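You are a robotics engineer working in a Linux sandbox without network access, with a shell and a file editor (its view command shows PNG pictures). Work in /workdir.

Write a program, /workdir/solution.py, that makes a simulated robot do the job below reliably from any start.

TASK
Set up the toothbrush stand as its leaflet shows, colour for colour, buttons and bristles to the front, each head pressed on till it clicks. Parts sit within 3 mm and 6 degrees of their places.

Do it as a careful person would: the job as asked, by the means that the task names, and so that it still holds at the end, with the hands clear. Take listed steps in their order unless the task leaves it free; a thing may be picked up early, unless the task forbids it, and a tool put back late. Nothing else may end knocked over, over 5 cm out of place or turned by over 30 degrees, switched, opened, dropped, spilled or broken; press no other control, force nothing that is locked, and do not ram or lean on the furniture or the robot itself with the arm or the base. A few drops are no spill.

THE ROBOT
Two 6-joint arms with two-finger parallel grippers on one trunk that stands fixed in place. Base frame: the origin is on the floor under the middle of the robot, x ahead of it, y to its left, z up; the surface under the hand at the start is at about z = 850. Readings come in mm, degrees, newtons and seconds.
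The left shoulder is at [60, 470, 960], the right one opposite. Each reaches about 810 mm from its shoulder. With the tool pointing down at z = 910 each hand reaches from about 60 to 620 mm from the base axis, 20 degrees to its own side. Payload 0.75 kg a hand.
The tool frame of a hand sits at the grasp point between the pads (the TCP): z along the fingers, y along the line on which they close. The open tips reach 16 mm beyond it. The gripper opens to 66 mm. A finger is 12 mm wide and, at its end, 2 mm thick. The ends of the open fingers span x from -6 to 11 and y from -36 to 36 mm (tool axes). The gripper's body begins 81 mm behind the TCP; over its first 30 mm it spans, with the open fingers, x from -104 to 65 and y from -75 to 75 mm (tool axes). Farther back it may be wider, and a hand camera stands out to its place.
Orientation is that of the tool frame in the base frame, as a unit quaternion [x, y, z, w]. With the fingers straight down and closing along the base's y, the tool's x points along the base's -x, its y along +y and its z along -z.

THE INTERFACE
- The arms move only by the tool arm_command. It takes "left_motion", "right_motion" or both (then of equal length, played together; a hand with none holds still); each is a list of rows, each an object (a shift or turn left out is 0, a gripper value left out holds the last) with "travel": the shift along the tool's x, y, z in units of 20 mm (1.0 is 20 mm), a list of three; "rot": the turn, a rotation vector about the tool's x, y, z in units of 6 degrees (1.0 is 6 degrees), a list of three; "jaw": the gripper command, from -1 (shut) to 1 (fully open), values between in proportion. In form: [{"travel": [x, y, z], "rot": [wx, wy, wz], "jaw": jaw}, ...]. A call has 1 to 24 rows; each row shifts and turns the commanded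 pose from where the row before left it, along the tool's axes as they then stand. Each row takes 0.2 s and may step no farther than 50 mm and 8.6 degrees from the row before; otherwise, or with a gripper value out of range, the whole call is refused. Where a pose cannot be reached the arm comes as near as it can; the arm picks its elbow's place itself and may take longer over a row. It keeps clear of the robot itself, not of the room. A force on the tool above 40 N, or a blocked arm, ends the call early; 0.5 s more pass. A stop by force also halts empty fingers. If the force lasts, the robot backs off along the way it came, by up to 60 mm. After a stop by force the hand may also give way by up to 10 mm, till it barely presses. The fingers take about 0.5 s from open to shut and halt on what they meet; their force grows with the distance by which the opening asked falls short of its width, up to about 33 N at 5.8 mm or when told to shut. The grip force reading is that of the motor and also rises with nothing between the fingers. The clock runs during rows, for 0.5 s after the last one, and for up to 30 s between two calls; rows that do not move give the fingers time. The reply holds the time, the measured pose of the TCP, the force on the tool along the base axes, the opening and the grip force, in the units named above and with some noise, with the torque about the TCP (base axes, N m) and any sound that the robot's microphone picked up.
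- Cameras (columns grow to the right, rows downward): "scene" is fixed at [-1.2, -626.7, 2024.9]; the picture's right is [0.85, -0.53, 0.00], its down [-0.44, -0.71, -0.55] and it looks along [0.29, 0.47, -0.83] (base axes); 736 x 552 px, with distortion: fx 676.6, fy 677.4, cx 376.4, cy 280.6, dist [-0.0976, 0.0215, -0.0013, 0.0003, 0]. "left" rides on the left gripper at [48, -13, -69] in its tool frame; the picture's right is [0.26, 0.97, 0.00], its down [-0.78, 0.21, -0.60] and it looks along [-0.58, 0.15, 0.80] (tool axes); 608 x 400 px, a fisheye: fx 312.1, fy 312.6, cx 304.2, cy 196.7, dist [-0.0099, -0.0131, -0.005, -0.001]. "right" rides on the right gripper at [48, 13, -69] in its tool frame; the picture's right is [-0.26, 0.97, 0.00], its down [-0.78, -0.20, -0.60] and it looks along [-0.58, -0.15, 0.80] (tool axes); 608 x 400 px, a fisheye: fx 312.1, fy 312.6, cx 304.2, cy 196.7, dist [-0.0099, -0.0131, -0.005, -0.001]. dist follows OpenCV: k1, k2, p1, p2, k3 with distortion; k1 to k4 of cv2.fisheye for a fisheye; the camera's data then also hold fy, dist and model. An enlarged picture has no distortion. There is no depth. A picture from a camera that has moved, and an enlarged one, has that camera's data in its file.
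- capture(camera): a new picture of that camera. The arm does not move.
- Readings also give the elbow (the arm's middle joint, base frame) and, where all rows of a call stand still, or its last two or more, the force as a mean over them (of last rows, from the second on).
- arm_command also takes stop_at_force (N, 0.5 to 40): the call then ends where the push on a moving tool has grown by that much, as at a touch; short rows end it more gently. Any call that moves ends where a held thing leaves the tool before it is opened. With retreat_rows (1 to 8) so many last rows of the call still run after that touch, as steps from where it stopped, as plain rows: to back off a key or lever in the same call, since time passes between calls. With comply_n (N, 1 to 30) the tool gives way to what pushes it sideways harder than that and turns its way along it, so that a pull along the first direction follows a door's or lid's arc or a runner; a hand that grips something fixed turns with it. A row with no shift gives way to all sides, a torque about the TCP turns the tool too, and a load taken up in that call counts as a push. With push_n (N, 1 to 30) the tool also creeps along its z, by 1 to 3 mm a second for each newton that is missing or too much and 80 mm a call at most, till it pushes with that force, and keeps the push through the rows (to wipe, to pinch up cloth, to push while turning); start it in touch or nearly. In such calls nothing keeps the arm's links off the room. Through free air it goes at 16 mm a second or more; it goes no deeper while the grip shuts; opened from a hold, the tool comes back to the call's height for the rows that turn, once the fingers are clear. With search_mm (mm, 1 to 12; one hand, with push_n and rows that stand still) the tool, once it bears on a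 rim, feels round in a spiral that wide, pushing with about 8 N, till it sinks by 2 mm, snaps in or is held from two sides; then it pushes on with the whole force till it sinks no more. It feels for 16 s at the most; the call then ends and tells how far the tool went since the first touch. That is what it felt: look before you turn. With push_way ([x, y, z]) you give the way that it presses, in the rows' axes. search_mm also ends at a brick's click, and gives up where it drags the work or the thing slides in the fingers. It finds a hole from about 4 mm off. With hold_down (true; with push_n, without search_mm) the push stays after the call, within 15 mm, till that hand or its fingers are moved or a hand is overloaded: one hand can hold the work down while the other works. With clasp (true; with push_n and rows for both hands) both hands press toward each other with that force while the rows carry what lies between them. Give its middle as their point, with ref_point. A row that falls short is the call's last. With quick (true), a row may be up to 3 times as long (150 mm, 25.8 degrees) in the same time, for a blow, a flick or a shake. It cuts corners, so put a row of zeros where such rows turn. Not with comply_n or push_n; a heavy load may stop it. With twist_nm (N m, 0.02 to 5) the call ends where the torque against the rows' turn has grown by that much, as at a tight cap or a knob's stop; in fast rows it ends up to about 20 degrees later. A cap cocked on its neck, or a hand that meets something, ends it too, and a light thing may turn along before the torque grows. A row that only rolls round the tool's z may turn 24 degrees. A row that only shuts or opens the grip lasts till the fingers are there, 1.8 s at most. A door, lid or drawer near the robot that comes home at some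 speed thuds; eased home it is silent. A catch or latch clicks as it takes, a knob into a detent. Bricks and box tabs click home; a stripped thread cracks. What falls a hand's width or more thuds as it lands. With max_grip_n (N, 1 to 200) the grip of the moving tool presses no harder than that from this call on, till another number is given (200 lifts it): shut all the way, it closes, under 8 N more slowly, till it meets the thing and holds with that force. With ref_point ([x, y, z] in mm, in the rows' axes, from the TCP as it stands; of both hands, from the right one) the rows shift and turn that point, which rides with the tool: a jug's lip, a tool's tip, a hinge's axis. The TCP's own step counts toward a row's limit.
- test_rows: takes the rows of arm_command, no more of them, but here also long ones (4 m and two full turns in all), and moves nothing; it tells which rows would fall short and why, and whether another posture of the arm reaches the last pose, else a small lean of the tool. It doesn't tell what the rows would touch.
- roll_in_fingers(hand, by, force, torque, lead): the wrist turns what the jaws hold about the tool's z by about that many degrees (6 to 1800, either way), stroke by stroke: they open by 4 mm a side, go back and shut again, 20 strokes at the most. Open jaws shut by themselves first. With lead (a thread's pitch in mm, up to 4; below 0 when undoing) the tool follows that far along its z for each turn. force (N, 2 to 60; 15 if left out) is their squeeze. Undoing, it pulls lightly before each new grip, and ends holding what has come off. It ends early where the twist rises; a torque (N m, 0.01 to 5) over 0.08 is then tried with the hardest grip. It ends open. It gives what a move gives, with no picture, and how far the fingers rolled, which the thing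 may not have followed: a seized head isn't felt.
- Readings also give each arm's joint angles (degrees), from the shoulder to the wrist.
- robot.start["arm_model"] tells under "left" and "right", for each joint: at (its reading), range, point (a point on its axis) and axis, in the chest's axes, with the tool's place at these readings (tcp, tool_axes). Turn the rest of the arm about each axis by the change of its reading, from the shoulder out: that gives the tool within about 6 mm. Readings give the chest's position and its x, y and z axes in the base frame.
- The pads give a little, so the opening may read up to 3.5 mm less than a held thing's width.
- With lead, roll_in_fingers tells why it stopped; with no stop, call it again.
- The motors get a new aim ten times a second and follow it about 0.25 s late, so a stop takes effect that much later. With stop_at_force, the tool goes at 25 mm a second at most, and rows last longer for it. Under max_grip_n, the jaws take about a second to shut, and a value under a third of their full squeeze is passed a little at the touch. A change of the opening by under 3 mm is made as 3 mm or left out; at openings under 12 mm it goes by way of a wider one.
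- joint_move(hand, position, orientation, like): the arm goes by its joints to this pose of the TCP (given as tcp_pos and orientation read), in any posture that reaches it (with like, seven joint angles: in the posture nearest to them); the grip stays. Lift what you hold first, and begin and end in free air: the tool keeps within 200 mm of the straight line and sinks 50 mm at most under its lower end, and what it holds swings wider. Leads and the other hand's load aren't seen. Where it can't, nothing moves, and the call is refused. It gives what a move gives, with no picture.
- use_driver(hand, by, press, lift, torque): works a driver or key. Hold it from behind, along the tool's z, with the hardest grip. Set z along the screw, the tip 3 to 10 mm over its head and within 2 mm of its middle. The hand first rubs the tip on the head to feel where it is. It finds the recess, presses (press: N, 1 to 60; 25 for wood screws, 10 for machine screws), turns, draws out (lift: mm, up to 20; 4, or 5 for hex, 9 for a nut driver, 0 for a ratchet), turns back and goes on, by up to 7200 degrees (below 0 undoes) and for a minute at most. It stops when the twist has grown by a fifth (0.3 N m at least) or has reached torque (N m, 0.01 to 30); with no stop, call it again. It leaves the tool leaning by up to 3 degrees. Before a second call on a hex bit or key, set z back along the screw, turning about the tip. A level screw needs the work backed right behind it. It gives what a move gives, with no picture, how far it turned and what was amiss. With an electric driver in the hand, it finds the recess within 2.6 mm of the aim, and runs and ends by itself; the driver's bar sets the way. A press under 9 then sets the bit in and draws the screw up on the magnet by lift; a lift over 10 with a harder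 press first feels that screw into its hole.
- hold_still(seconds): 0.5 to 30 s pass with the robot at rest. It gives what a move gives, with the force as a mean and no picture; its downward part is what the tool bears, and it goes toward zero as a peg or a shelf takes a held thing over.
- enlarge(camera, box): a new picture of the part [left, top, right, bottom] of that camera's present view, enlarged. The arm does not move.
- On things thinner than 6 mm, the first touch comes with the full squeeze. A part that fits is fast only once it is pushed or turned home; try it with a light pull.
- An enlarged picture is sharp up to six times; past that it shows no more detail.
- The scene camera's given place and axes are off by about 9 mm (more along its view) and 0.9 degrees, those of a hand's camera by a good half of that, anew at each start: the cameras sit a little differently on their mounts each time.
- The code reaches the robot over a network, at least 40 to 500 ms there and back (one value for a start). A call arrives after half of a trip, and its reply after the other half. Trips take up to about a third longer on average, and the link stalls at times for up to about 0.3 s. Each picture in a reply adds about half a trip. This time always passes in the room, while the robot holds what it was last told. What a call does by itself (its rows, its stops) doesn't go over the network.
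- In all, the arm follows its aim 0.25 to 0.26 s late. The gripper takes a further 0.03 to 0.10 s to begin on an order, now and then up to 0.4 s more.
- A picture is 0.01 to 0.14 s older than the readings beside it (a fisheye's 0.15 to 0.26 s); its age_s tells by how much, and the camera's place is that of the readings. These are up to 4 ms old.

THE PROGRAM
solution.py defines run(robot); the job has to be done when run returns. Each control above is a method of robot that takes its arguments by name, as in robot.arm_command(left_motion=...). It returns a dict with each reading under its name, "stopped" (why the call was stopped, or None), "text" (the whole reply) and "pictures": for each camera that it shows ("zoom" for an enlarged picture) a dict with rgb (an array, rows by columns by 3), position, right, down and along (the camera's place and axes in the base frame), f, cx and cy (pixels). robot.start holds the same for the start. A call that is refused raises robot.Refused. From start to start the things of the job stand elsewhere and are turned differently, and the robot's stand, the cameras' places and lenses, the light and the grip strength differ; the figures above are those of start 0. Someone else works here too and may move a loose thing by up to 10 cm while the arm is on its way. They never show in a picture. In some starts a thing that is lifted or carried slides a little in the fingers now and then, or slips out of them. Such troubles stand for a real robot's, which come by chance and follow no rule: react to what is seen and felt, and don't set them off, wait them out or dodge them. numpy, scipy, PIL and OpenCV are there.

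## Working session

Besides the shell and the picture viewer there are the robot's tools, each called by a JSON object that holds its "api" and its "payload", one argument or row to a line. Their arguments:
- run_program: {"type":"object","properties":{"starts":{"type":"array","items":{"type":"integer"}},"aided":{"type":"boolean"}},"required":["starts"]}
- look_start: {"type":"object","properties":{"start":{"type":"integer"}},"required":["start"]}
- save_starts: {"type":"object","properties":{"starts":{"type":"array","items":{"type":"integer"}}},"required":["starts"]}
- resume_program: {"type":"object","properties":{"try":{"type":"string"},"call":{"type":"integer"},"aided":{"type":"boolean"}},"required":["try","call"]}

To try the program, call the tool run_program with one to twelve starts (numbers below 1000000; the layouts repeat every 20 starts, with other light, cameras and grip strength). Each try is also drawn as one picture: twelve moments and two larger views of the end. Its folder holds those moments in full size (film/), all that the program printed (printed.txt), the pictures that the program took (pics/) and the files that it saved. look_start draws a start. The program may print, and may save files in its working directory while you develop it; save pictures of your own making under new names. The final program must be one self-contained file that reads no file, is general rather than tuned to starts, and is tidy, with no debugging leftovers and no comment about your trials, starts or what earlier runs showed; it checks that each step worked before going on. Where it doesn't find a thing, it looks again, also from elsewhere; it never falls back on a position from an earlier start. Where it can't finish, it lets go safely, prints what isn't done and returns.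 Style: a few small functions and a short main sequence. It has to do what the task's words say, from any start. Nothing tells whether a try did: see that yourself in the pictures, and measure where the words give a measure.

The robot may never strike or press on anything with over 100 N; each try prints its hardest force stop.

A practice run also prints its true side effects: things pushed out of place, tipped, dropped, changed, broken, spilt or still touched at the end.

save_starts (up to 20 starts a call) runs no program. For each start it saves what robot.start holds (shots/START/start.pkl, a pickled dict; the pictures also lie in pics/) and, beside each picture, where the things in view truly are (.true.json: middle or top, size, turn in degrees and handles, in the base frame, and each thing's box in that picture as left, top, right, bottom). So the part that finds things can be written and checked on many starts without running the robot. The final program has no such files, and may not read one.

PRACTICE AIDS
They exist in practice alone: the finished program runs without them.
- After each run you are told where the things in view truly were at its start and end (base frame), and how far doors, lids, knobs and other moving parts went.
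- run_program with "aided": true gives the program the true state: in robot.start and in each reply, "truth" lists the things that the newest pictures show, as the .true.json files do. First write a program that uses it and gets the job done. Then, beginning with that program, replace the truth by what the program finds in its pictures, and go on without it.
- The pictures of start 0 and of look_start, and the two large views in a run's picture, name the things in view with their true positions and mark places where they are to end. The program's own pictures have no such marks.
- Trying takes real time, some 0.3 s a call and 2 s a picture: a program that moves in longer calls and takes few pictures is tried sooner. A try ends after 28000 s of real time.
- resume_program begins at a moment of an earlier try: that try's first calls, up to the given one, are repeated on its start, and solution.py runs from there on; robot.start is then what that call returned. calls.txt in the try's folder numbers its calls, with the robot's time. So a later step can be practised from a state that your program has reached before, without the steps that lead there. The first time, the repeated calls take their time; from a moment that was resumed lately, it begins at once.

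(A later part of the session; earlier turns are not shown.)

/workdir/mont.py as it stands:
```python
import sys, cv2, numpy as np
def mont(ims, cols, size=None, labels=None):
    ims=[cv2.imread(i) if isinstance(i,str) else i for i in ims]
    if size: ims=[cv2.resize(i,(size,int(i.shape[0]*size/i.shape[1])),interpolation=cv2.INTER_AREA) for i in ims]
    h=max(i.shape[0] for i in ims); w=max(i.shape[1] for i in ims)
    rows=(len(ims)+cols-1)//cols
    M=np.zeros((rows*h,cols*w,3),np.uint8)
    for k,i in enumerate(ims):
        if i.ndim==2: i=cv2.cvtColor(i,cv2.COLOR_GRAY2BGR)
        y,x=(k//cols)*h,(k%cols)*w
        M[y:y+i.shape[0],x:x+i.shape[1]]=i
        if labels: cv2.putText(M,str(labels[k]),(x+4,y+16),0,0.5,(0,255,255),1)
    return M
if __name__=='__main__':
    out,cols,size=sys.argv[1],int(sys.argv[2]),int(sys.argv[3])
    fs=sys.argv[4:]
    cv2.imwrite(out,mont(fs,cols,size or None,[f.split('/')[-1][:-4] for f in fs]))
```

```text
right_gripper_force: 0.1
right_joint angles: [59.8, 9.6, 0.0, 76.4, 0.1, 95.0, 59.6]
right_elbow: [115.0, -376.0, 1246.0]
left joints allow a turn about the tool's z of: [120.0, -220.0]
chest position: [-0.1, -0.0, 960.0]
chest axes: [[1.0, 0.0, 0.0], [0.0, 1.0, 0.0], [0.0, 0.0, 1.0]]
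0.8370835781097412 dict_keys([])
0.8147597312927246 dict_keys([])
clock: 3.8
left_tcp_pos: [308.5, 734.7, 1137.9]
left_orientation: [-0.002, 1.0, -0.012, -0.009]
left_force: [-2.5, -4.0, -3.4]
left_mean force: [-2.92, -3.78, -3.69]
left_wrist_torque: [0.08, 0.02, 0.02]
left_gripper_width: 66.0
left_gripper_force: 0.0
left_joint angles: [-46.9, 4.0, 0.0, 70.1, 0.1, 107.6, -46.7]
left_elbow: [115.1, 529.1, 1255.0]
right_tcp_pos: [262.2, -121.0, 1107.9]
right_orientation: [-0.002, 1.0, -0.007, -0.004]
right_force: [-2.8, -4.7, -3.8]
right_mean force: [-2.94, -4.7, -3.39]
right_wrist_torque: [0.08, -0.01, 0.01]
right_gripper_width: 66.0
right_gripper_force: 0.1
right_joint angles: [59.8, 10.5, 0.0, 67.2, 0.1, 103.2, 59.6]
right_elbow: [117.0, -372.1, 1243.9]
chest position: [-0.1, -0.0, 960.0]
chest axes: [[1.0, 0.0, 0.0], [0.0, 1.0, 0.0], [0.0, 0.0, 1.0]]

start 11: the program ran to its end; ended at 4 s after 4 calls; force stops 0; side effects: none; picture: runs/004_start11/film.png
truly, at the start (base frame, mm): toothbrush stand base middle [466.0, 63.0, 869.0], turned -93.0 degrees; brush holder bar middle [320.0, 119.0, 859.0], turned 101.0 degrees; white toothbrush handle middle [394.0, 376.0, 937.0], turned -65.0 degrees; blue ring middle [470.0, 308.0, 865.0], turned -90.0 degrees; bristle cover middle [406.0, -300.0, 867.0], turned 135.0 degrees; black toothbrush handle middle [394.0, 308.0, 937.0], turned -120.0 degrees; yellow ring middle [470.0, 444.0, 865.0], turned -90.0 degrees; bristle cover middle [522.0, -308.0, 867.0], turned 139.0 degrees; pink toothbrush handle middle [394.0, 444.0, 937.0], turned -80.0 degrees; green ring middle [470.0, 376.0, 865.0], turned -90.0 degrees; bristle cover middle [501.0, -190.0, 867.0], turned -116.0 degrees;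 rinse cup middle [432.0, -128.0, 895.0], turned -19.0 degrees; mint toothpaste tube middle [332.0, -330.0, 917.0], turned -174.0 degrees; purple floss box middle [454.0, -219.0, 879.0], turned 75.0 degrees; sonic brush head middle [323.0, -137.0, 893.0], turned -106.0 degrees; sonic brush head middle [327.0, -198.0, 893.0], turned -71.0 degrees
truly, at the end (base frame, mm): toothbrush stand base middle [466.0, 63.0, 869.0], turned -93.0 degrees; brush holder bar middle [320.0, 119.0, 859.0], turned 101.0 degrees; white toothbrush handle middle [394.0, 376.0, 937.0], turned -65.0 degrees; blue ring middle [470.0, 308.0, 865.0], turned -90.0 degrees; bristle cover middle [406.0, -300.0, 867.0], turned 135.0 degrees; black toothbrush handle middle [394.0, 308.0, 937.0], turned -120.0 degrees; yellow ring middle [470.0, 444.0, 865.0], turned -90.0 degrees; bristle cover middle [522.0, -308.0, 867.0], turned 139.0 degrees; pink toothbrush handle middle [394.0, 444.0, 937.0], turned -80.0 degrees; green ring middle [470.0, 376.0, 865.0], turned -90.0 degrees; bristle cover middle [501.0, -190.0, 867.0], turned -116.0 degrees; rinse cup middle [432.0, -128.0, 895.0], turned -19.0 degrees; mint toothpaste tube middle [332.0, -330.0, 917.0], turned -174.0 degrees; purple floss box middle [454.0, -219.0, 879.0], turned 75.0 degrees; sonic brush head middle [323.0, -137.0, 893.0], turned -106.0 degrees; sonic brush head middle [327.0, -198.0, 893.0], turned -71.0 degrees
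0.7279319763183594
2.75 times; it has an f, cx and cy of its own
0.806096076965332 dict_keys([])
clock: 1.3
left_tcp_pos: [412.2, 307.9, 1107.2]
left_orientation: [0.001, 1.0, 0.004, -0.01]
left_force: [-4.5, 1.0, -2.1]
left_wrist_torque: [-0.02, -0.02, 0.06]
left_gripper_width: 66.0
left_gripper_force: 0.1
left_joint angles: [24.7, 7.4, 0.0, 71.7, 0.0, 102.2, 24.5]
left_elbow: [148.9, 429.0, 1250.0]
right_tcp_pos: [279.3, -72.3, 1065.1]
right_orientation: [-0.003, 1.0, -0.009, -0.005]
right_force: [-0.2, -0.3, 0.0]
right_wrist_torque: [-0.08, 0.04, -0.01]
right_gripper_width: 66.0
right_gripper_force: 0.1
right_joint angles: [61.1, 20.7, 0.0, 60.6, 0.1, 99.9, 60.8]
right_elbow: [138.0, -327.9, 1220.1]
left joints allow a turn about the tool's z of: [200.0, -150.0]
chest position: [-0.0, -0.1, 959.9]
chest axes: [[1.0, 0.0, 0.0], [0.0, 1.0, 0.0], [0.0, 0.0, 1.0]]
0.7019412517547607 dict_keys([])
0.694833517074585 dict_keys([])
clock: 3.5
left_tcp_pos: [414.7, 307.0, 1146.9]
left_orientation: [0.001, 1.0, 0.004, -0.01]
left_force: [-3.9, 2.2, -2.6]
left_mean force: [-4.0, 1.88, -3.31]
left_wrist_torque: [-0.04, -0.01, -0.01]
left_gripper_width: 66.0
left_gripper_force: 0.2
left_joint angles: [24.7, 10.4, 0.0, 59.7, 0.0, 111.2, 24.6]
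left_elbow: [162.0, 423.1, 1244.0]
right_tcp_pos: [278.5, -74.1, 1105.4]
right_orientation: [-0.002, 1.0, -0.007, -0.004]
right_force: [-3.6, -6.7, -4.8]
right_mean force: [-3.5, -6.76, -4.48]
right_wrist_torque: [0.06, -0.01, 0.02]
right_gripper_width: 66.0
right_gripper_force: 0.0
right_joint angles: [61.1, 22.5, 0.0, 49.9, 0.1, 108.6, 60.8]
right_elbow: [142.1, -321.0, 1214.0]
chest position: [-0.0, -0.1, 959.9]
chest axes: [[1.0, 0.0, 0.0], [0.0, 1.0, 0.0], [0.0, 0.0, 1.0]]

start 14: the program ran to its end; ended at 3 s after 4 calls; force stops 0; side effects: none; picture: runs/004_start14/film.png
truly, at the start (base frame, mm): toothbrush stand base middle [437.0, -2.0, 869.0], turned 12.0 degrees; brush holder bar middle [361.0, 347.0, 864.0], turned -91.0 degrees; white toothbrush handle middle [435.0, 335.0, 937.0], turned -66.0 degrees; blue ring middle [509.0, 266.0, 865.0], turned -91.0 degrees; bristle cover middle [440.0, -159.0, 867.0], turned 19.0 degrees; black toothbrush handle middle [433.0, 267.0, 937.0], turned -121.0 degrees; yellow ring middle [512.0, 402.0, 865.0], turned -91.0 degrees; bristle cover middle [422.0, -222.0, 867.0], turned 84.0 degrees; pink toothbrush handle middle [436.0, 403.0, 937.0], turned -81.0 degrees; green ring middle [511.0, 334.0, 865.0], turned -91.0 degrees; bristle cover middle [528.0, -239.0, 867.0], turned -3.0 degrees; rinse cup middle [522.0, -187.0, 895.0], turned -93.0 degrees; mint toothpaste tube middle [439.0, -369.0, 917.0], turned 71.0 degrees; purple floss box middle [510.0, -330.0, 879.0], turned -50.0 degrees; sonic brush head middle [367.0, -171.0, 893.0], turned -113.0 degrees; sonic brush head middle [364.0, -232.0, 893.0], turned -78.0 degrees
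truly, at the end (base frame, mm): toothbrush stand base middle [437.0, -2.0, 869.0], turned 12.0 degrees; brush holder bar middle [361.0, 347.0, 864.0], turned -91.0 degrees; white toothbrush handle middle [435.0, 335.0, 937.0], turned -66.0 degrees; blue ring middle [509.0, 266.0, 865.0], turned -91.0 degrees; bristle cover middle [440.0, -159.0, 867.0], turned 19.0 degrees; black toothbrush handle middle [433.0, 267.0, 937.0], turned -121.0 degrees; yellow ring middle [512.0, 402.0, 865.0], turned -91.0 degrees; bristle cover middle [422.0, -222.0, 867.0], turned 84.0 degrees; pink toothbrush handle middle [436.0, 403.0, 937.0], turned -81.0 degrees; green ring middle [511.0, 334.0, 865.0], turned -91.0 degrees; bristle cover middle [528.0, -239.0, 867.0], turned -3.0 degrees; rinse cup middle [522.0, -187.0, 895.0], turned -93.0 degrees; mint toothpaste tube middle [439.0, -369.0, 917.0], turned 71.0 degrees; purple floss box middle [510.0, -330.0, 879.0], turned -50.0 degrees; sonic brush head middle [367.0, -171.0, 893.0], turned -113.0 degrees; sonic brush head middle [364.0, -232.0, 893.0], turned -78.0 degrees
0.7245256900787354
2.60 times; it has an f, cx and cy of its own
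0.7439827919006348 dict_keys([])
clock: 1.2
left_tcp_pos: [312.8, 167.0, 1145.4]
left_orientation: [0.001, 1.0, 0.009, -0.007]
left_force: [-3.1, 4.1, -3.1]
left_wrist_torque: [-0.03, 0.0, -0.01]
left_gripper_width: 66.0
left_gripper_force: 0.1
left_joint angles: [50.1, 11.3, 0.0, 58.7, 0.1, 111.3, 50.0]
left_elbow: [134.8, 380.0, 1242.0]
right_tcp_pos: [283.0, -52.1, 1066.0]
right_orientation: [-0.004, 1.0, -0.009, -0.006]
right_force: [0.2, -0.3, -0.4]
right_wrist_torque: [-0.03, -0.01, 0.01]
right_gripper_width: 66.0
right_gripper_force: 0.1
right_joint angles: [61.8, 25.9, 0.0, 52.2, 0.2, 103.2, 61.4]
right_elbow: [146.9, -307.1, 1203.9]
left joints allow a turn about the tool's z of: [220.0, -120.0]
chest position: [-0.1, 0.1, 960.0]
chest axes: [[1.0, 0.0, 0.0], [0.0, 1.0, 0.0], [0.0, 0.0, 1.0]]
0.7228672504425049 dict_keys([])
0.7394256591796875 dict_keys([])
clock: 3.3
left_tcp_pos: [314.4, 165.4, 1186.8]
left_orientation: [0.001, 1.0, 0.009, -0.008]
left_force: [-5.1, 4.2, -4.8]
left_mean force: [-4.3, 4.67, -5.05]
left_wrist_torque: [-0.05, -0.02, 0.04]
left_gripper_width: 66.0
left_gripper_force: 0.1
left_joint angles: [50.1, 17.3, 0.0, 40.9, 0.1, 123.0, 50.0]
left_elbow: [154.1, 358.1, 1229.0]
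right_tcp_pos: [283.8, -50.8, 1108.9]
right_orientation: [-0.004, 1.0, -0.007, -0.005]
right_force: [-3.7, -7.4, -4.6]
right_mean force: [-3.77, -7.05, -4.38]
right_wrist_torque: [0.04, -0.04, 0.0]
right_gripper_width: 66.0
right_gripper_force: 0.1
right_joint angles: [61.8, 30.7, 0.0, 35.5, 0.2, 114.9, 61.4]
right_elbow: [157.0, -289.9, 1187.0]
chest position: [-0.1, 0.1, 960.0]
chest axes: [[1.0, 0.0, 0.0], [0.0, 1.0, 0.0], [0.0, 0.0, 1.0]]

start 15: the program ran to its end; ended at 5 s after 4 calls; force stops 0; side effects: none; picture: runs/004_start15/film.png
truly, at the start (base frame, mm): toothbrush stand base middle [422.0, -93.0, 869.0], turned -59.0 degrees; brush holder bar middle [316.0, 196.0, 864.0], turned -93.0 degrees; white toothbrush handle middle [389.0, 183.0, 937.0], turned -68.0 degrees; blue ring middle [462.0, 111.0, 865.0], turned -93.0 degrees; bristle cover middle [403.0, -308.0, 867.0], turned 41.0 degrees; black toothbrush handle middle [386.0, 115.0, 937.0], turned -123.0 degrees; yellow ring middle [469.0, 247.0, 865.0], turned -93.0 degrees; bristle cover middle [357.0, -341.0, 867.0], turned 150.0 degrees; pink toothbrush handle middle [393.0, 251.0, 937.0], turned -83.0 degrees; green ring middle [465.0, 179.0, 865.0], turned -93.0 degrees; bristle cover middle [407.0, -376.0, 867.0], turned 85.0 degrees; rinse cup middle [472.0, -330.0, 895.0], turned -90.0 degrees; mint toothpaste tube middle [397.0, -510.0, 917.0], turned 140.0 degrees; purple floss box middle [488.0, -515.0, 879.0], turned 87.0 degrees; sonic brush head middle [316.0, -321.0, 893.0], turned -110.0 degrees; sonic brush head middle [316.0, -382.0, 893.0], turned -75.0 degrees
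truly, at the end (base frame, mm): toothbrush stand base middle [422.0, -93.0, 869.0], turned -59.0 degrees; brush holder bar middle [316.0, 196.0, 864.0], turned -93.0 degrees; white toothbrush handle middle [389.0, 183.0, 937.0], turned -68.0 degrees; blue ring middle [462.0, 111.0, 865.0], turned -93.0 degrees; bristle cover middle [403.0, -308.0, 867.0], turned 41.0 degrees; black toothbrush handle middle [386.0, 115.0, 937.0], turned -123.0 degrees; yellow ring middle [469.0, 247.0, 865.0], turned -93.0 degrees; bristle cover middle [357.0, -341.0, 867.0], turned 150.0 degrees; pink toothbrush handle middle [393.0, 251.0, 937.0], turned -83.0 degrees; green ring middle [465.0, 179.0, 865.0], turned -93.0 degrees; bristle cover middle [407.0, -376.0, 867.0], turned 85.0 degrees; rinse cup middle [472.0, -330.0, 895.0], turned -90.0 degrees; mint toothpaste tube middle [397.0, -510.0, 917.0], turned 140.0 degrees; purple floss box middle [488.0, -515.0, 879.0], turned 87.0 degrees; sonic brush head middle [316.0, -321.0, 893.0], turned -110.0 degrees; sonic brush head middle [316.0, -382.0, 893.0], turned -75.0 degrees
1.0083041191101074
2.33 times; it has an f, cx and cy of its own
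1.1169042587280273 dict_keys([])
clock: 2.0
left_tcp_pos: [285.6, 41.5, 1107.4]
left_orientation: [0.004, 1.0, 0.009, -0.006]
left_force: [-1.5, 5.3, -2.5]
left_wrist_torque: [0.02, -0.02, 0.03]
left_gripper_width: 66.1
left_gripper_force: 0.0
left_joint angles: [62.2, 35.1, 0.0, 27.9, 0.2, 118.2, 61.8]
left_elbow: [163.0, 274.1, 1170.9]
right_tcp_pos: [310.4, -170.3, 1117.4]
right_orientation: [-0.001, 1.0, -0.009, -0.007]
right_force: [-0.6, -1.4, -1.6]
right_wrist_torque: [0.05, -0.03, 0.04]
right_gripper_width: 66.1
right_gripper_force: 0.0
right_joint angles: [50.1, 8.4, 0.0, 68.3, 0.0, 104.6, 49.9]
right_elbow: [126.0, -390.9, 1248.1]
left joints allow a turn about the tool's z of: [230.0, -110.0]
chest position: [0.1, -0.2, 959.9]
chest axes: [[1.0, 0.0, 0.0], [0.0, 1.0, 0.0], [0.0, 0.0, 1.0]]
0.7859351634979248 dict_keys([])
0.9415490627288818 dict_keys([])
clock: 4.5
left_tcp_pos: [285.0, 42.4, 1120.0]
left_orientation: [0.004, 1.0, 0.009, -0.006]
left_force: [-1.5, 3.3, -1.0]
left_mean force: [-1.55, 3.01, -1.18]
left_wrist_torque: [-0.06, -0.05, 0.0]
left_gripper_width: 66.1
left_gripper_force: 0.1
left_joint angles: [62.2, 40.6, 0.0, 14.7, 0.2, 125.9, 61.8]
left_elbow: [172.0, 256.9, 1149.2]
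right_tcp_pos: [309.8, -171.0, 1137.4]
right_orientation: [-0.002, 1.0, -0.009, -0.006]
right_force: [-4.3, -4.0, -3.3]
right_mean force: [-3.33, -4.01, -3.79]
right_wrist_torque: [0.07, -0.01, 0.02]
right_gripper_width: 66.1
right_gripper_force: 0.0
right_joint angles: [50.1, 9.4, 0.0, 63.0, -0.1, 108.8, 49.9]
right_elbow: [129.2, -387.1, 1245.7]
chest position: [0.1, -0.2, 959.9]
chest axes: [[1.0, 0.0, 0.0], [0.0, 1.0, 0.0], [0.0, 0.0, 1.0]]

start 20: the program ran to its end; ended at 3 s after 4 calls; force stops 0; side effects: none; picture: runs/004_start20/film.png
truly, at the start (base frame, mm): toothbrush stand base middle [383.0, 60.0, 869.0], turned 175.0 degrees; brush holder bar middle [320.0, 288.0, 864.0], turned -94.0 degrees; white toothbrush handle middle [393.0, 273.0, 937.0], turned -69.0 degrees; blue ring middle [464.0, 200.0, 865.0], turned -94.0 degrees; bristle cover middle [368.0, -314.0, 867.0], turned 140.0 degrees; black toothbrush handle middle [388.0, 205.0, 937.0], turned -124.0 degrees; yellow ring middle [474.0, 335.0, 865.0], turned -94.0 degrees; bristle cover middle [307.0, -368.0, 867.0], turned 18.0 degrees; pink toothbrush handle middle [398.0, 341.0, 937.0], turned -84.0 degrees; green ring middle [469.0, 267.0, 865.0], turned -94.0 degrees; bristle cover middle [359.0, -384.0, 867.0], turned 116.0 degrees; rinse cup middle [387.0, -232.0, 895.0], turned 12.0 degrees; mint toothpaste tube middle [460.0, -281.0, 917.0], turned -84.0 degrees; sonic brush head middle [296.0, -203.0, 893.0], turned -104.0 degrees; sonic brush head middle [302.0, -264.0, 893.0], turned -69.0 degrees; sonic brush head middle [308.0, -324.0, 893.0], turned -44.0 degrees
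truly, at the end (base frame, mm): toothbrush stand base middle [383.0, 60.0, 869.0], turned 175.0 degrees; brush holder bar middle [320.0, 288.0, 864.0], turned -94.0 degrees; white toothbrush handle middle [393.0, 273.0, 937.0], turned -69.0 degrees; blue ring middle [464.0, 200.0, 865.0], turned -94.0 degrees; bristle cover middle [368.0, -314.0, 867.0], turned 140.0 degrees; black toothbrush handle middle [388.0, 205.0, 937.0], turned -124.0 degrees; yellow ring middle [474.0, 335.0, 865.0], turned -94.0 degrees; bristle cover middle [307.0, -368.0, 867.0], turned 18.0 degrees; pink toothbrush handle middle [398.0, 341.0, 937.0], turned -84.0 degrees; green ring middle [469.0, 267.0, 865.0], turned -94.0 degrees; bristle cover middle [359.0, -384.0, 867.0], turned 116.0 degrees; rinse cup middle [387.0, -232.0, 895.0], turned 12.0 degrees; mint toothpaste tube middle [460.0, -281.0, 917.0], turned -84.0 degrees; sonic brush head middle [296.0, -203.0, 893.0], turned -104.0 degrees; sonic brush head middle [302.0, -264.0, 893.0], turned -69.0 degrees; sonic brush head middle [308.0, -324.0, 893.0], turned -44.0 degrees
0.7981359958648682
3.18 times; it has an f, cx and cy of its own
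0.7092752456665039 dict_keys([])
clock: 1.1
left_tcp_pos: [310.0, 171.9, 1134.7]
left_orientation: [0.001, 1.0, 0.01, -0.007]
left_force: [-3.1, 4.1, -4.1]
left_wrist_torque: [-0.03, -0.02, -0.03]
left_gripper_width: 66.0
left_gripper_force: 0.0
left_joint angles: [50.0, 9.3, 0.0, 63.7, -0.1, 108.4, 49.9]
left_elbow: [128.8, 387.9, 1246.8]
right_tcp_pos: [274.3, -89.9, 1094.3]
right_orientation: [-0.003, 1.0, -0.009, -0.007]
right_force: [0.4, 0.7, 1.3]
right_wrist_torque: [-0.04, 0.01, -0.03]
right_gripper_width: 66.0
right_gripper_force: 0.1
right_joint angles: [60.5, 17.8, 0.0, 59.4, 0.2, 104.1, 60.2]
right_elbow: [133.1, -341.1, 1227.0]
left joints allow a turn about the tool's z of: [220.0, -120.0]
chest position: [0.2, 0.1, 960.0]
chest axes: [[1.0, 0.0, 0.0], [0.0, 1.0, 0.0], [0.0, 0.0, 1.0]]
0.799609899520874 dict_keys([])
0.7725448608398438 dict_keys([])
clock: 3.1
left_tcp_pos: [310.8, 170.8, 1175.4]
left_orientation: [0.0, 1.0, 0.01, -0.007]
left_force: [-4.9, 4.5, -4.8]
left_mean force: [-3.99, 5.08, -5.49]
left_wrist_torque: [-0.06, 0.0, 0.0]
left_gripper_width: 66.0
left_gripper_force: 0.1
left_joint angles: [50.1, 13.7, 0.0, 49.0, -0.1, 118.8, 49.9]
left_elbow: [143.0, 371.1, 1237.0]
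right_tcp_pos: [273.8, -90.2, 1135.2]
right_orientation: [-0.003, 1.0, -0.009, -0.007]
right_force: [-2.4, -4.2, -3.2]
right_mean force: [-3.18, -5.37, -4.07]
right_wrist_torque: [0.01, -0.03, -0.01]
right_gripper_width: 66.0
right_gripper_force: 0.1
right_joint angles: [60.5, 21.2, 0.0, 45.9, 0.3, 114.2, 60.2]
right_elbow: [140.9, -326.9, 1218.1]
chest position: [0.2, 0.1, 960.0]
chest axes: [[1.0, 0.0, 0.0], [0.0, 1.0, 0.0], [0.0, 0.0, 1.0]]

start 41: the program ran to its end; ended at 3 s after 4 calls; force stops 0; side effects: none; picture: runs/004_start41/film.png
truly, at the start (base frame, mm): toothbrush stand base middle [393.0, -8.0, 869.0], turned 17.0 degrees; brush holder bar middle [316.0, 264.0, 864.0], turned -92.0 degrees; white toothbrush handle middle [389.0, 252.0, 937.0], turned -67.0 degrees; blue ring middle [463.0, 181.0, 865.0], turned -92.0 degrees; bristle cover middle [359.0, -325.0, 867.0], turned -98.0 degrees; black toothbrush handle middle [387.0, 184.0, 937.0], turned -122.0 degrees; yellow ring middle [467.0, 317.0, 865.0], turned -92.0 degrees; bristle cover middle [338.0, -386.0, 867.0], turned 114.0 degrees; pink toothbrush handle middle [391.0, 320.0, 937.0], turned -82.0 degrees; green ring middle [465.0, 249.0, 865.0], turned -92.0 degrees; bristle cover middle [467.0, -428.0, 867.0], turned 16.0 degrees; rinse cup middle [460.0, -237.0, 895.0], turned -92.0 degrees; mint toothpaste tube middle [407.0, -394.0, 917.0], turned 133.0 degrees; purple floss box middle [299.0, -427.0, 879.0], turned -175.0 degrees; sonic brush head middle [305.0, -224.0, 893.0], turned -112.0 degrees; sonic brush head middle [303.0, -285.0, 893.0], turned -77.0 degrees
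truly, at the end (base frame, mm): toothbrush stand base middle [393.0, -8.0, 869.0], turned 17.0 degrees; brush holder bar middle [316.0, 264.0, 864.0], turned -92.0 degrees; white toothbrush handle middle [389.0, 252.0, 937.0], turned -67.0 degrees; blue ring middle [463.0, 181.0, 865.0], turned -92.0 degrees; bristle cover middle [359.0, -325.0, 867.0], turned -98.0 degrees; black toothbrush handle middle [387.0, 184.0, 937.0], turned -122.0 degrees; bristle cover middle [338.0, -386.0, 867.0], turned 114.0 degrees; pink toothbrush handle middle [391.0, 320.0, 937.0], turned -82.0 degrees; green ring middle [465.0, 249.0, 865.0], turned -92.0 degrees; bristle cover middle [467.0, -428.0, 867.0], turned 16.0 degrees; rinse cup middle [460.0, -237.0, 895.0], turned -92.0 degrees; mint toothpaste tube middle [407.0, -394.0, 917.0], turned 133.0 degrees; purple floss box middle [299.0, -427.0, 879.0], turned -175.0 degrees; sonic brush head middle [305.0, -224.0, 893.0], turned -112.0 degrees; sonic brush head middle [303.0, -285.0, 893.0], turned -77.0 degrees; sonic brush head middle [302.0, -346.0, 893.0], turned -52.0 degrees
1.0953426361083984
2.54 times; it has an f, cx and cy of its own
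0.9060890674591064 dict_keys([])
clock: 1.1
left_tcp_pos: [306.6, 177.0, 1128.9]
left_orientation: [0.002, 1.0, 0.006, -0.007]
left_force: [-3.2, 3.7, -3.8]
left_wrist_torque: [-0.02, -0.03, 0.05]
left_gripper_width: 65.9
left_gripper_force: 0.0
left_joint angles: [49.8, 7.3, 0.0, 67.5, 0.2, 106.3, 49.7]
left_elbow: [122.9, 395.9, 1250.0]
right_tcp_pos: [276.5, -82.9, 1066.7]
right_orientation: [-0.004, 1.0, -0.011, -0.006]
right_force: [-1.5, -3.6, -1.3]
right_wrist_torque: [0.06, 0.01, 0.04]
right_gripper_width: 65.9
right_gripper_force: 0.0
right_joint angles: [60.8, 18.4, 0.0, 63.9, 0.1, 99.1, 60.4]
right_elbow: [134.1, -338.1, 1226.0]
left joints allow a turn about the tool's z of: [220.0, -120.0]
chest position: [-0.1, 0.0, 960.1]
chest axes: [[1.0, 0.0, 0.0], [0.0, 1.0, 0.0], [0.0, 0.0, 1.0]]
0.74172043800354 dict_keys([])
0.6854457855224609 dict_keys([])
clock: 3.2
left_tcp_pos: [307.4, 176.2, 1169.8]
left_orientation: [0.001, 1.0, 0.006, -0.007]
left_force: [-4.2, 4.2, -5.2]
left_mean force: [-4.07, 4.4, -4.94]
left_wrist_torque: [0.01, -0.07, -0.01]
left_gripper_width: 65.9
left_gripper_force: 0.0
left_joint angles: [49.8, 11.0, 0.0, 54.1, 0.2, 116.0, 49.7]
left_elbow: [134.8, 382.0, 1242.9]
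right_tcp_pos: [275.7, -83.1, 1108.3]
right_orientation: [-0.003, 1.0, -0.007, -0.003]
right_force: [-3.5, -5.5, -3.6]
right_mean force: [-2.92, -5.29, -3.76]
right_wrist_torque: [0.02, -0.05, -0.01]
right_gripper_width: 65.9
right_gripper_force: 0.1
right_joint angles: [60.8, 20.1, 0.0, 53.2, 0.0, 107.7, 60.4]
right_elbow: [137.1, -331.0, 1221.1]
chest position: [-0.1, 0.0, 960.1]
chest axes: [[1.0, 0.0, 0.0], [0.0, 1.0, 0.0], [0.0, 0.0, 1.0]]

start 1234: the program ran to its end; ended at 3 s after 4 calls; force stops 0; side effects: none; picture: runs/004_start1234/film.png
truly, at the start (base frame, mm): toothbrush stand base middle [437.0, -2.0, 869.0], turned 12.0 degrees; brush holder bar middle [361.0, 347.0, 864.0], turned -91.0 degrees; white toothbrush handle middle [435.0, 335.0, 937.0], turned -66.0 degrees; blue ring middle [509.0, 266.0, 865.0], turned -91.0 degrees; bristle cover middle [440.0, -159.0, 867.0], turned 19.0 degrees; black toothbrush handle middle [433.0, 267.0, 937.0], turned -121.0 degrees; yellow ring middle [512.0, 402.0, 865.0], turned -91.0 degrees; bristle cover middle [422.0, -222.0, 867.0], turned 84.0 degrees; pink toothbrush handle middle [436.0, 403.0, 937.0], turned -81.0 degrees; green ring middle [511.0, 334.0, 865.0], turned -91.0 degrees; bristle cover middle [528.0, -239.0, 867.0], turned -3.0 degrees; rinse cup middle [522.0, -187.0, 895.0], turned -93.0 degrees; mint toothpaste tube middle [439.0, -369.0, 917.0], turned 71.0 degrees; purple floss box middle [510.0, -330.0, 879.0], turned -50.0 degrees; sonic brush head middle [367.0, -171.0, 893.0], turned -113.0 degrees; sonic brush head middle [364.0, -232.0, 893.0], turned -78.0 degrees
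truly, at the end (base frame, mm): toothbrush stand base middle [437.0, -2.0, 869.0], turned 12.0 degrees; brush holder bar middle [361.0, 347.0, 864.0], turned -91.0 degrees; white toothbrush handle middle [435.0, 335.0, 937.0], turned -66.0 degrees; blue ring middle [509.0, 266.0, 865.0], turned -91.0 degrees; bristle cover middle [440.0, -159.0, 867.0], turned 19.0 degrees; black toothbrush handle middle [433.0, 267.0, 937.0], turned -121.0 degrees; yellow ring middle [512.0, 402.0, 865.0], turned -91.0 degrees; bristle cover middle [422.0, -222.0, 867.0], turned 84.0 degrees; pink toothbrush handle middle [436.0, 403.0, 937.0], turned -81.0 degrees; green ring middle [511.0, 334.0, 865.0], turned -91.0 degrees; bristle cover middle [528.0, -239.0, 867.0], turned -3.0 degrees; rinse cup middle [522.0, -187.0, 895.0], turned -93.0 degrees; mint toothpaste tube middle [439.0, -369.0, 917.0], turned 71.0 degrees; purple floss box middle [510.0, -330.0, 879.0], turned -50.0 degrees; sonic brush head middle [367.0, -171.0, 893.0], turned -113.0 degrees; sonic brush head middle [364.0, -232.0, 893.0], turned -78.0 degrees
0.6983752250671387
3.24 times; it has an f, cx and cy of its own
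0.7766869068145752 dict_keys([])
clock: 1.3
left_tcp_pos: [288.4, 207.4, 1181.9]
left_orientation: [0.0, 1.0, 0.01, -0.007]
left_force: [-2.8, 4.6, -4.4]
left_wrist_torque: [-0.06, -0.03, -0.03]
left_gripper_width: 66.0
left_gripper_force: 0.1
left_joint angles: [49.0, 4.1, 0.0, 61.0, -0.1, 116.3, 49.0]
left_elbow: [113.1, 409.0, 1254.9]
right_tcp_pos: [269.4, -105.3, 1099.9]
right_orientation: [-0.003, 1.0, -0.008, -0.004]
right_force: [1.5, 1.0, -0.5]
right_wrist_torque: [0.04, 0.0, 0.03]
right_gripper_width: 66.0
right_gripper_force: 0.1
right_joint angles: [60.1, 14.1, 0.0, 63.7, 0.0, 103.3, 59.8]
right_elbow: [124.9, -355.9, 1236.0]
left joints allow a turn about the tool's z of: [220.0, -120.0]
chest position: [-0.1, 0.1, 960.0]
chest axes: [[1.0, 0.0, 0.0], [0.0, 1.0, 0.0], [0.0, 0.0, 1.0]]
0.7059524059295654 dict_keys([])
0.6795227527618408 dict_keys([])
clock: 3.4
left_tcp_pos: [288.4, 207.1, 1218.4]
left_orientation: [0.0, 1.0, 0.005, -0.004]
left_force: [-3.4, 2.8, -5.5]
left_mean force: [-3.39, 3.85, -5.59]
left_wrist_torque: [-0.04, -0.04, 0.0]
left_gripper_width: 66.0
left_gripper_force: 0.0
left_joint angles: [49.0, 8.7, 0.0, 46.6, 0.1, 125.5, 49.0]
left_elbow: [129.1, 391.0, 1247.0]
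right_tcp_pos: [268.7, -107.0, 1141.9]
right_orientation: [-0.003, 1.0, -0.007, -0.004]
right_force: [-2.3, -5.4, -4.3]
right_mean force: [-3.09, -5.28, -4.17]
right_wrist_torque: [0.05, -0.01, 0.02]
right_gripper_width: 66.0
right_gripper_force: 0.1
right_joint angles: [60.1, 16.7, 0.0, 51.5, 0.0, 112.7, 59.8]
right_elbow: [131.0, -346.0, 1230.1]
chest position: [-0.1, 0.1, 960.0]
chest axes: [[1.0, 0.0, 0.0], [0.0, 1.0, 0.0], [0.0, 0.0, 1.0]]
```

```bash
cd /workdir; ls runs; cat runs/*start1234/printed.txt; ls runs/*start1234/pics
```

```text
002_start1
003_start0
004_start1
004_start10
004_start11
004_start1234
004_start14
004_start15
004_start2
004_start20
004_start3
004_start41
004_start5
004_start7
0.6983752250671387
3.24 times; it has an f, cx and cy of its own
0.7766869068145752 dict_keys([])
clock: 1.3
left_tcp_pos: [288.4, 207.4, 1181.9]
left_orientation: [0.0, 1.0, 0.01, -0.007]
left_force: [-2.8, 4.6, -4.4]
left_wrist_torque: [-0.06, -0.03, -0.03]
left_gripper_width: 66.0
left_gripper_force: 0.1
left_joint angles: [49.0, 4.1, 0.0, 61.0, -0.1, 116.3, 49.0]
left_elbow: [113.1, 409.0, 1254.9]
right_tcp_pos: [269.4, -105.3, 1099.9]
right_orientation: [-0.003, 1.0, -0.008, -0.004]
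right_force: [1.5, 1.0, -0.5]
right_wrist_torque: [0.04, 0.0, 0.03]
right_gripper_width: 66.0
right_gripper_force: 0.1
right_joint angles: [60.1, 14.1, 0.0, 63.7, 0.0, 103.3, 59.8]
right_elbow: [124.9, -355.9, 1236.0]
left joints allow a turn about the tool's z of: [220.0, -120.0]
chest position: [-0.1, 0.1, 960.0]
chest axes: [[1.0, 0.0, 0.0], [0.0, 1.0, 0.0], [0.0, 0.0, 1.0]]
0.7059524059295654 dict_keys([])
0.6795227527618408 dict_keys([])
clock: 3.4
left_tcp_pos: [288.4, 207.1, 1218.4]
left_orientation: [0.0, 1.0, 0.005, -0.004]
left_force: [-3.4, 2.8, -5.5]
left_mean force: [-3.39, 3.85, -5.59]
left_wrist_torque: [-0.04, -0.04, 0.0]
left_gripper_width: 66.0
left_gripper_force: 0.0
left_joint angles: [49.0, 8.7, 0.0, 46.6, 0.1, 125.5, 49.0]
left_elbow: [129.1, 391.0, 1247.0]
right_tcp_pos: [268.7, -107.0, 1141.9]
right_orientation: [-0.003, 1.0, -0.007, -0.004]
right_force: [-2.3, -5.4, -4.3]
right_mean force: [-3.09, -5.28, -4.17]
right_wrist_torque: [0.05, -0.01, 0.02]
right_gripper_width: 66.0
right_gripper_force: 0.1
right_joint angles: [60.1, 16.7, 0.0, 51.5, 0.0, 112.7, 59.8]
right_elbow: [131.0, -346.0, 1230.1]
chest position: [-0.1, 0.1, 960.0]
chest axes: [[1.0, 0.0, 0.0], [0.0, 1.0, 0.0], [0.0, 0.0, 1.0]]
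000_left.json
000_left.png
000_right.json
000_right.png
000_scene.json
000_scene.png
001_zoom.json
001_zoom.png
```

```bash
cd /workdir; python3 -c "
from mont import *
S=[1,2,3,5,7,10,11,14,15,20,41,1234]
cv2.imwrite('tmp/m1.png',mont([f'runs/004_start{s}/pics/001_zoom.png' for s in S],4,480,S))
"
```

```text
(no output)
```

View /workdir/tmp/m1.png

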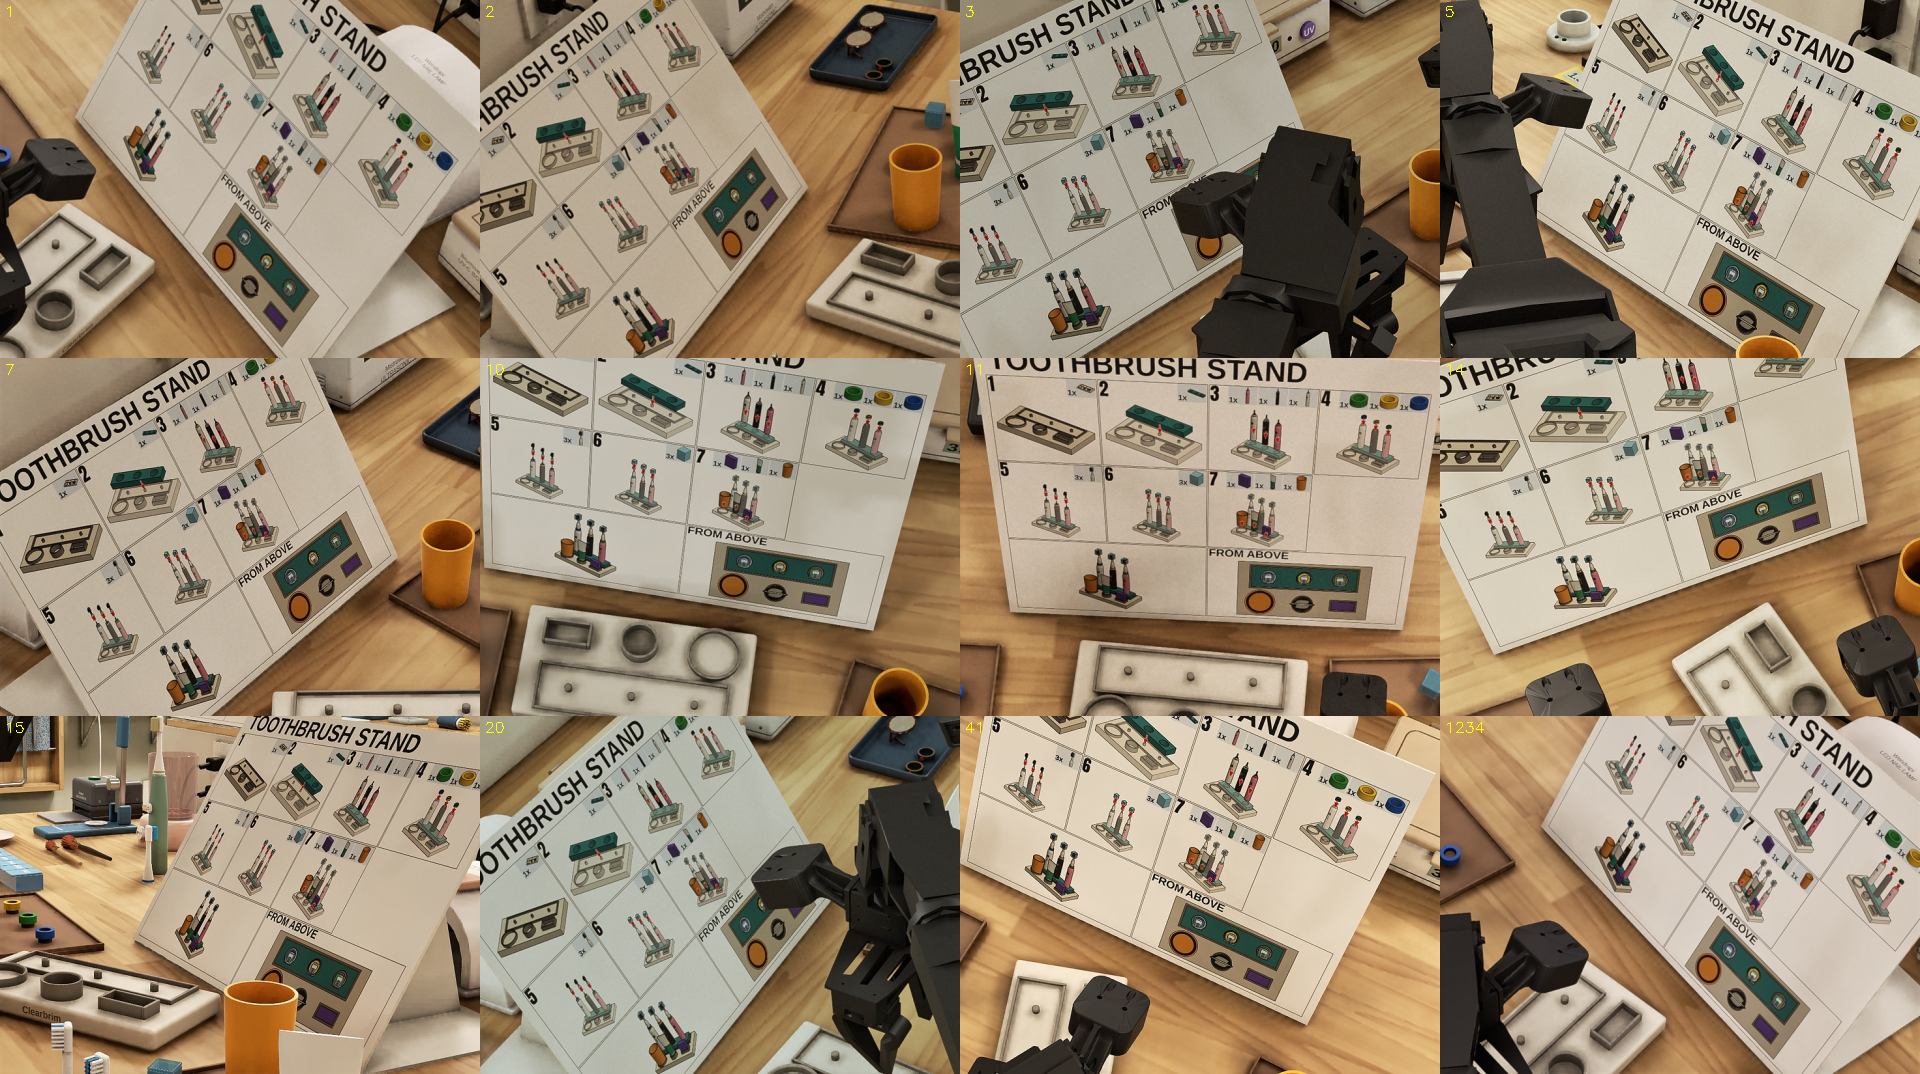

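```bash
cd /workdir; cat > solution.py <<'EOF'
import numpy as np, time, os, sys
def run(robot):
    s=robot.start
    c=s['pictures']['scene']
    H,W=c['rgb'].shape[:2]
    def z(u,v,h=61):
        return robot.enlarge(camera="scene", box=[int(max(0,u-h)),int(max(0,v-h*.75)),int(min(W,u+h)),int(min(H,v+h*.75))])
    print(os.getcwd(), os.path.exists('/workdir/mont.py'), os.cpu_count())
    if c['position'][2]>1600:
        z(380,190,45); z(265,190,45); z(320,105,45); z(385,100,45); z(450,100,45); z(270,150,45); z(325,150,45); z(390,150,45)
    else:
        for t in s['truth']:
            if 'box' in t:
                b=t['box']; z((b[0]+b[2])/2,(b[1]+b[3])/2,max(40,(b[3]-b[1])*.75,(b[2]-b[0])*.55))
EOF
python3 -c "
import json
for s in (11,15): print(open(f'shots/{s}/pics/000_scene.json').read())"
```

```text
{"position": [135.9, 1.3, 1918.0], "right": [0.0542, -0.9985, 0.0], "down": [-0.9568, -0.0519, -0.286], "along": [0.2856, 0.0155, -0.9582], "f": 600.2, "cx": 376.4, "cy": 280.6, "fy": 600.9, "dist": [-0.0976, 0.0215, -0.0013, 0.0003, 0], "model": "radial", "age_s": 0.123}
{"position": [70.7, -957.9, 1200.5], "right": [0.9061, -0.4231, 0.0], "down": [-0.1041, -0.2228, -0.9693], "along": [0.4101, 0.8782, -0.246], "f": 676.6, "cx": 376.4, "cy": 280.6, "fy": 677.4, "dist": [-0.0976, 0.0215, -0.0013, 0.0003, 0], "model": "radial", "age_s": 0.094}
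```

{"api": "run_program", "payload": {
  "starts": [11,15],
  "aided": true
}}

```text
start 11: the program ran to its end; ended at 2 s after 8 calls; force stops 0; side effects: none; picture: runs/005_start11/film.png
truly, at the start (base frame, mm): toothbrush stand base middle [466.0, 63.0, 869.0], turned -93.0 degrees; brush holder bar middle [320.0, 119.0, 859.0], turned 101.0 degrees; white toothbrush handle middle [394.0, 376.0, 937.0], turned -65.0 degrees; blue ring middle [470.0, 308.0, 865.0], turned -90.0 degrees; bristle cover middle [406.0, -300.0, 867.0], turned 135.0 degrees; black toothbrush handle middle [394.0, 308.0, 937.0], turned -120.0 degrees; yellow ring middle [470.0, 444.0, 865.0], turned -90.0 degrees; bristle cover middle [522.0, -308.0, 867.0], turned 139.0 degrees; pink toothbrush handle middle [394.0, 444.0, 937.0], turned -80.0 degrees; green ring middle [470.0, 376.0, 865.0], turned -90.0 degrees; bristle cover middle [501.0, -190.0, 867.0], turned -116.0 degrees; rinse cup middle [432.0, -128.0, 895.0], turned -19.0 degrees; mint toothpaste tube middle [332.0, -330.0, 917.0], turned -174.0 degrees; purple floss box middle [454.0, -219.0, 879.0], turned 75.0 degrees; sonic brush head middle [323.0, -137.0, 893.0], turned -106.0 degrees; sonic brush head middle [327.0, -198.0, 893.0], turned -71.0 degrees
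truly, at the end (base frame, mm): toothbrush stand base middle [466.0, 63.0, 869.0], turned -93.0 degrees; brush holder bar middle [320.0, 119.0, 859.0], turned 101.0 degrees; white toothbrush handle middle [394.0, 376.0, 937.0], turned -65.0 degrees; blue ring middle [470.0, 308.0, 865.0], turned -90.0 degrees; bristle cover middle [406.0, -300.0, 867.0], turned 135.0 degrees; black toothbrush handle middle [394.0, 308.0, 937.0], turned -120.0 degrees; yellow ring middle [470.0, 444.0, 865.0], turned -90.0 degrees; bristle cover middle [522.0, -308.0, 867.0], turned 139.0 degrees; pink toothbrush handle middle [394.0, 444.0, 937.0], turned -80.0 degrees; green ring middle [470.0, 376.0, 865.0], turned -90.0 degrees; bristle cover middle [501.0, -190.0, 867.0], turned -116.0 degrees; rinse cup middle [432.0, -128.0, 895.0], turned -19.0 degrees; mint toothpaste tube middle [332.0, -330.0, 917.0], turned -174.0 degrees; purple floss box middle [454.0, -219.0, 879.0], turned 75.0 degrees; sonic brush head middle [323.0, -137.0, 893.0], turned -106.0 degrees; sonic brush head middle [327.0, -198.0, 893.0], turned -71.0 degrees
/workdir/runs/005_start11 True 2

start 15: the program ran to its end; ended at 0 s after 0 calls; force stops 0; side effects: none; picture: runs/005_start15/film.png
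truly, at the start (base frame, mm): toothbrush stand base middle [422.0, -93.0, 869.0], turned -59.0 degrees; brush holder bar middle [316.0, 196.0, 864.0], turned -93.0 degrees; white toothbrush handle middle [389.0, 183.0, 937.0], turned -68.0 degrees; blue ring middle [462.0, 111.0, 865.0], turned -93.0 degrees; bristle cover middle [403.0, -308.0, 867.0], turned 41.0 degrees; black toothbrush handle middle [386.0, 115.0, 937.0], turned -123.0 degrees; yellow ring middle [469.0, 247.0, 865.0], turned -93.0 degrees; bristle cover middle [357.0, -341.0, 867.0], turned 150.0 degrees; pink toothbrush handle middle [393.0, 251.0, 937.0], turned -83.0 degrees; green ring middle [465.0, 179.0, 865.0], turned -93.0 degrees; bristle cover middle [407.0, -376.0, 867.0], turned 85.0 degrees; rinse cup middle [472.0, -330.0, 895.0], turned -90.0 degrees; mint toothpaste tube middle [397.0, -510.0, 917.0], turned 140.0 degrees; purple floss box middle [488.0, -515.0, 879.0], turned 87.0 degrees; sonic brush head middle [316.0, -321.0, 893.0], turned -110.0 degrees; sonic brush head middle [316.0, -382.0, 893.0], turned -75.0 degrees
truly, at the end (base frame, mm): toothbrush stand base middle [422.0, -93.0, 869.0], turned -59.0 degrees; brush holder bar middle [316.0, 196.0, 864.0], turned -93.0 degrees; white toothbrush handle middle [389.0, 183.0, 937.0], turned -68.0 degrees; blue ring middle [462.0, 111.0, 865.0], turned -93.0 degrees; bristle cover middle [403.0, -308.0, 867.0], turned 41.0 degrees; black toothbrush handle middle [386.0, 115.0, 937.0], turned -123.0 degrees; yellow ring middle [469.0, 247.0, 865.0], turned -93.0 degrees; bristle cover middle [357.0, -341.0, 867.0], turned 150.0 degrees; pink toothbrush handle middle [393.0, 251.0, 937.0], turned -83.0 degrees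; green ring middle [465.0, 179.0, 865.0], turned -93.0 degrees; bristle cover middle [407.0, -376.0, 867.0], turned 85.0 degrees; rinse cup middle [472.0, -330.0, 895.0], turned -90.0 degrees; mint toothpaste tube middle [397.0, -510.0, 917.0], turned 140.0 degrees; purple floss box middle [488.0, -515.0, 879.0], turned 87.0 degrees; sonic brush head middle [316.0, -321.0, 893.0], turned -110.0 degrees; sonic brush head middle [316.0, -382.0, 893.0], turned -75.0 degrees
/workdir/runs/005_start15 True 2
```

```bash
cd /workdir; python3 mont.py tmp/m1.png 3 640 runs/005_start11/pics/00[1-8]_zoom.png;  python3 mont.py tmp/m2.png 4 480 runs/005_start15/pics/*_zoom.png
```

```text
[ WARN:0@0.008] global loadsave.cpp:275 findDecoder imread_('runs/005_start15/pics/*_zoom.png'): can't open/read file: check file path/integrity
Traceback (most recent call last):
  File "/workdir/mont.py", line 17, in <module>
    cv2.imwrite(out,mont(fs,cols,size or None,[f.split('/')[-1][:-4] for f in fs]))
                    ~~~~^^^^^^^^^^^^^^^^^^^^^^^^^^^^^^^^^^^^^^^^^^^^^^^^^^^^^^^^^^
  File "/workdir/mont.py", line 4, in mont
    if size: ims=[cv2.resize(i,(size,int(i.shape[0]*size/i.shape[1])),interpolation=cv2.INTER_AREA) for i in ims]
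                                         ^^^^^^^
AttributeError: 'NoneType' object has no attribute 'shape'
```

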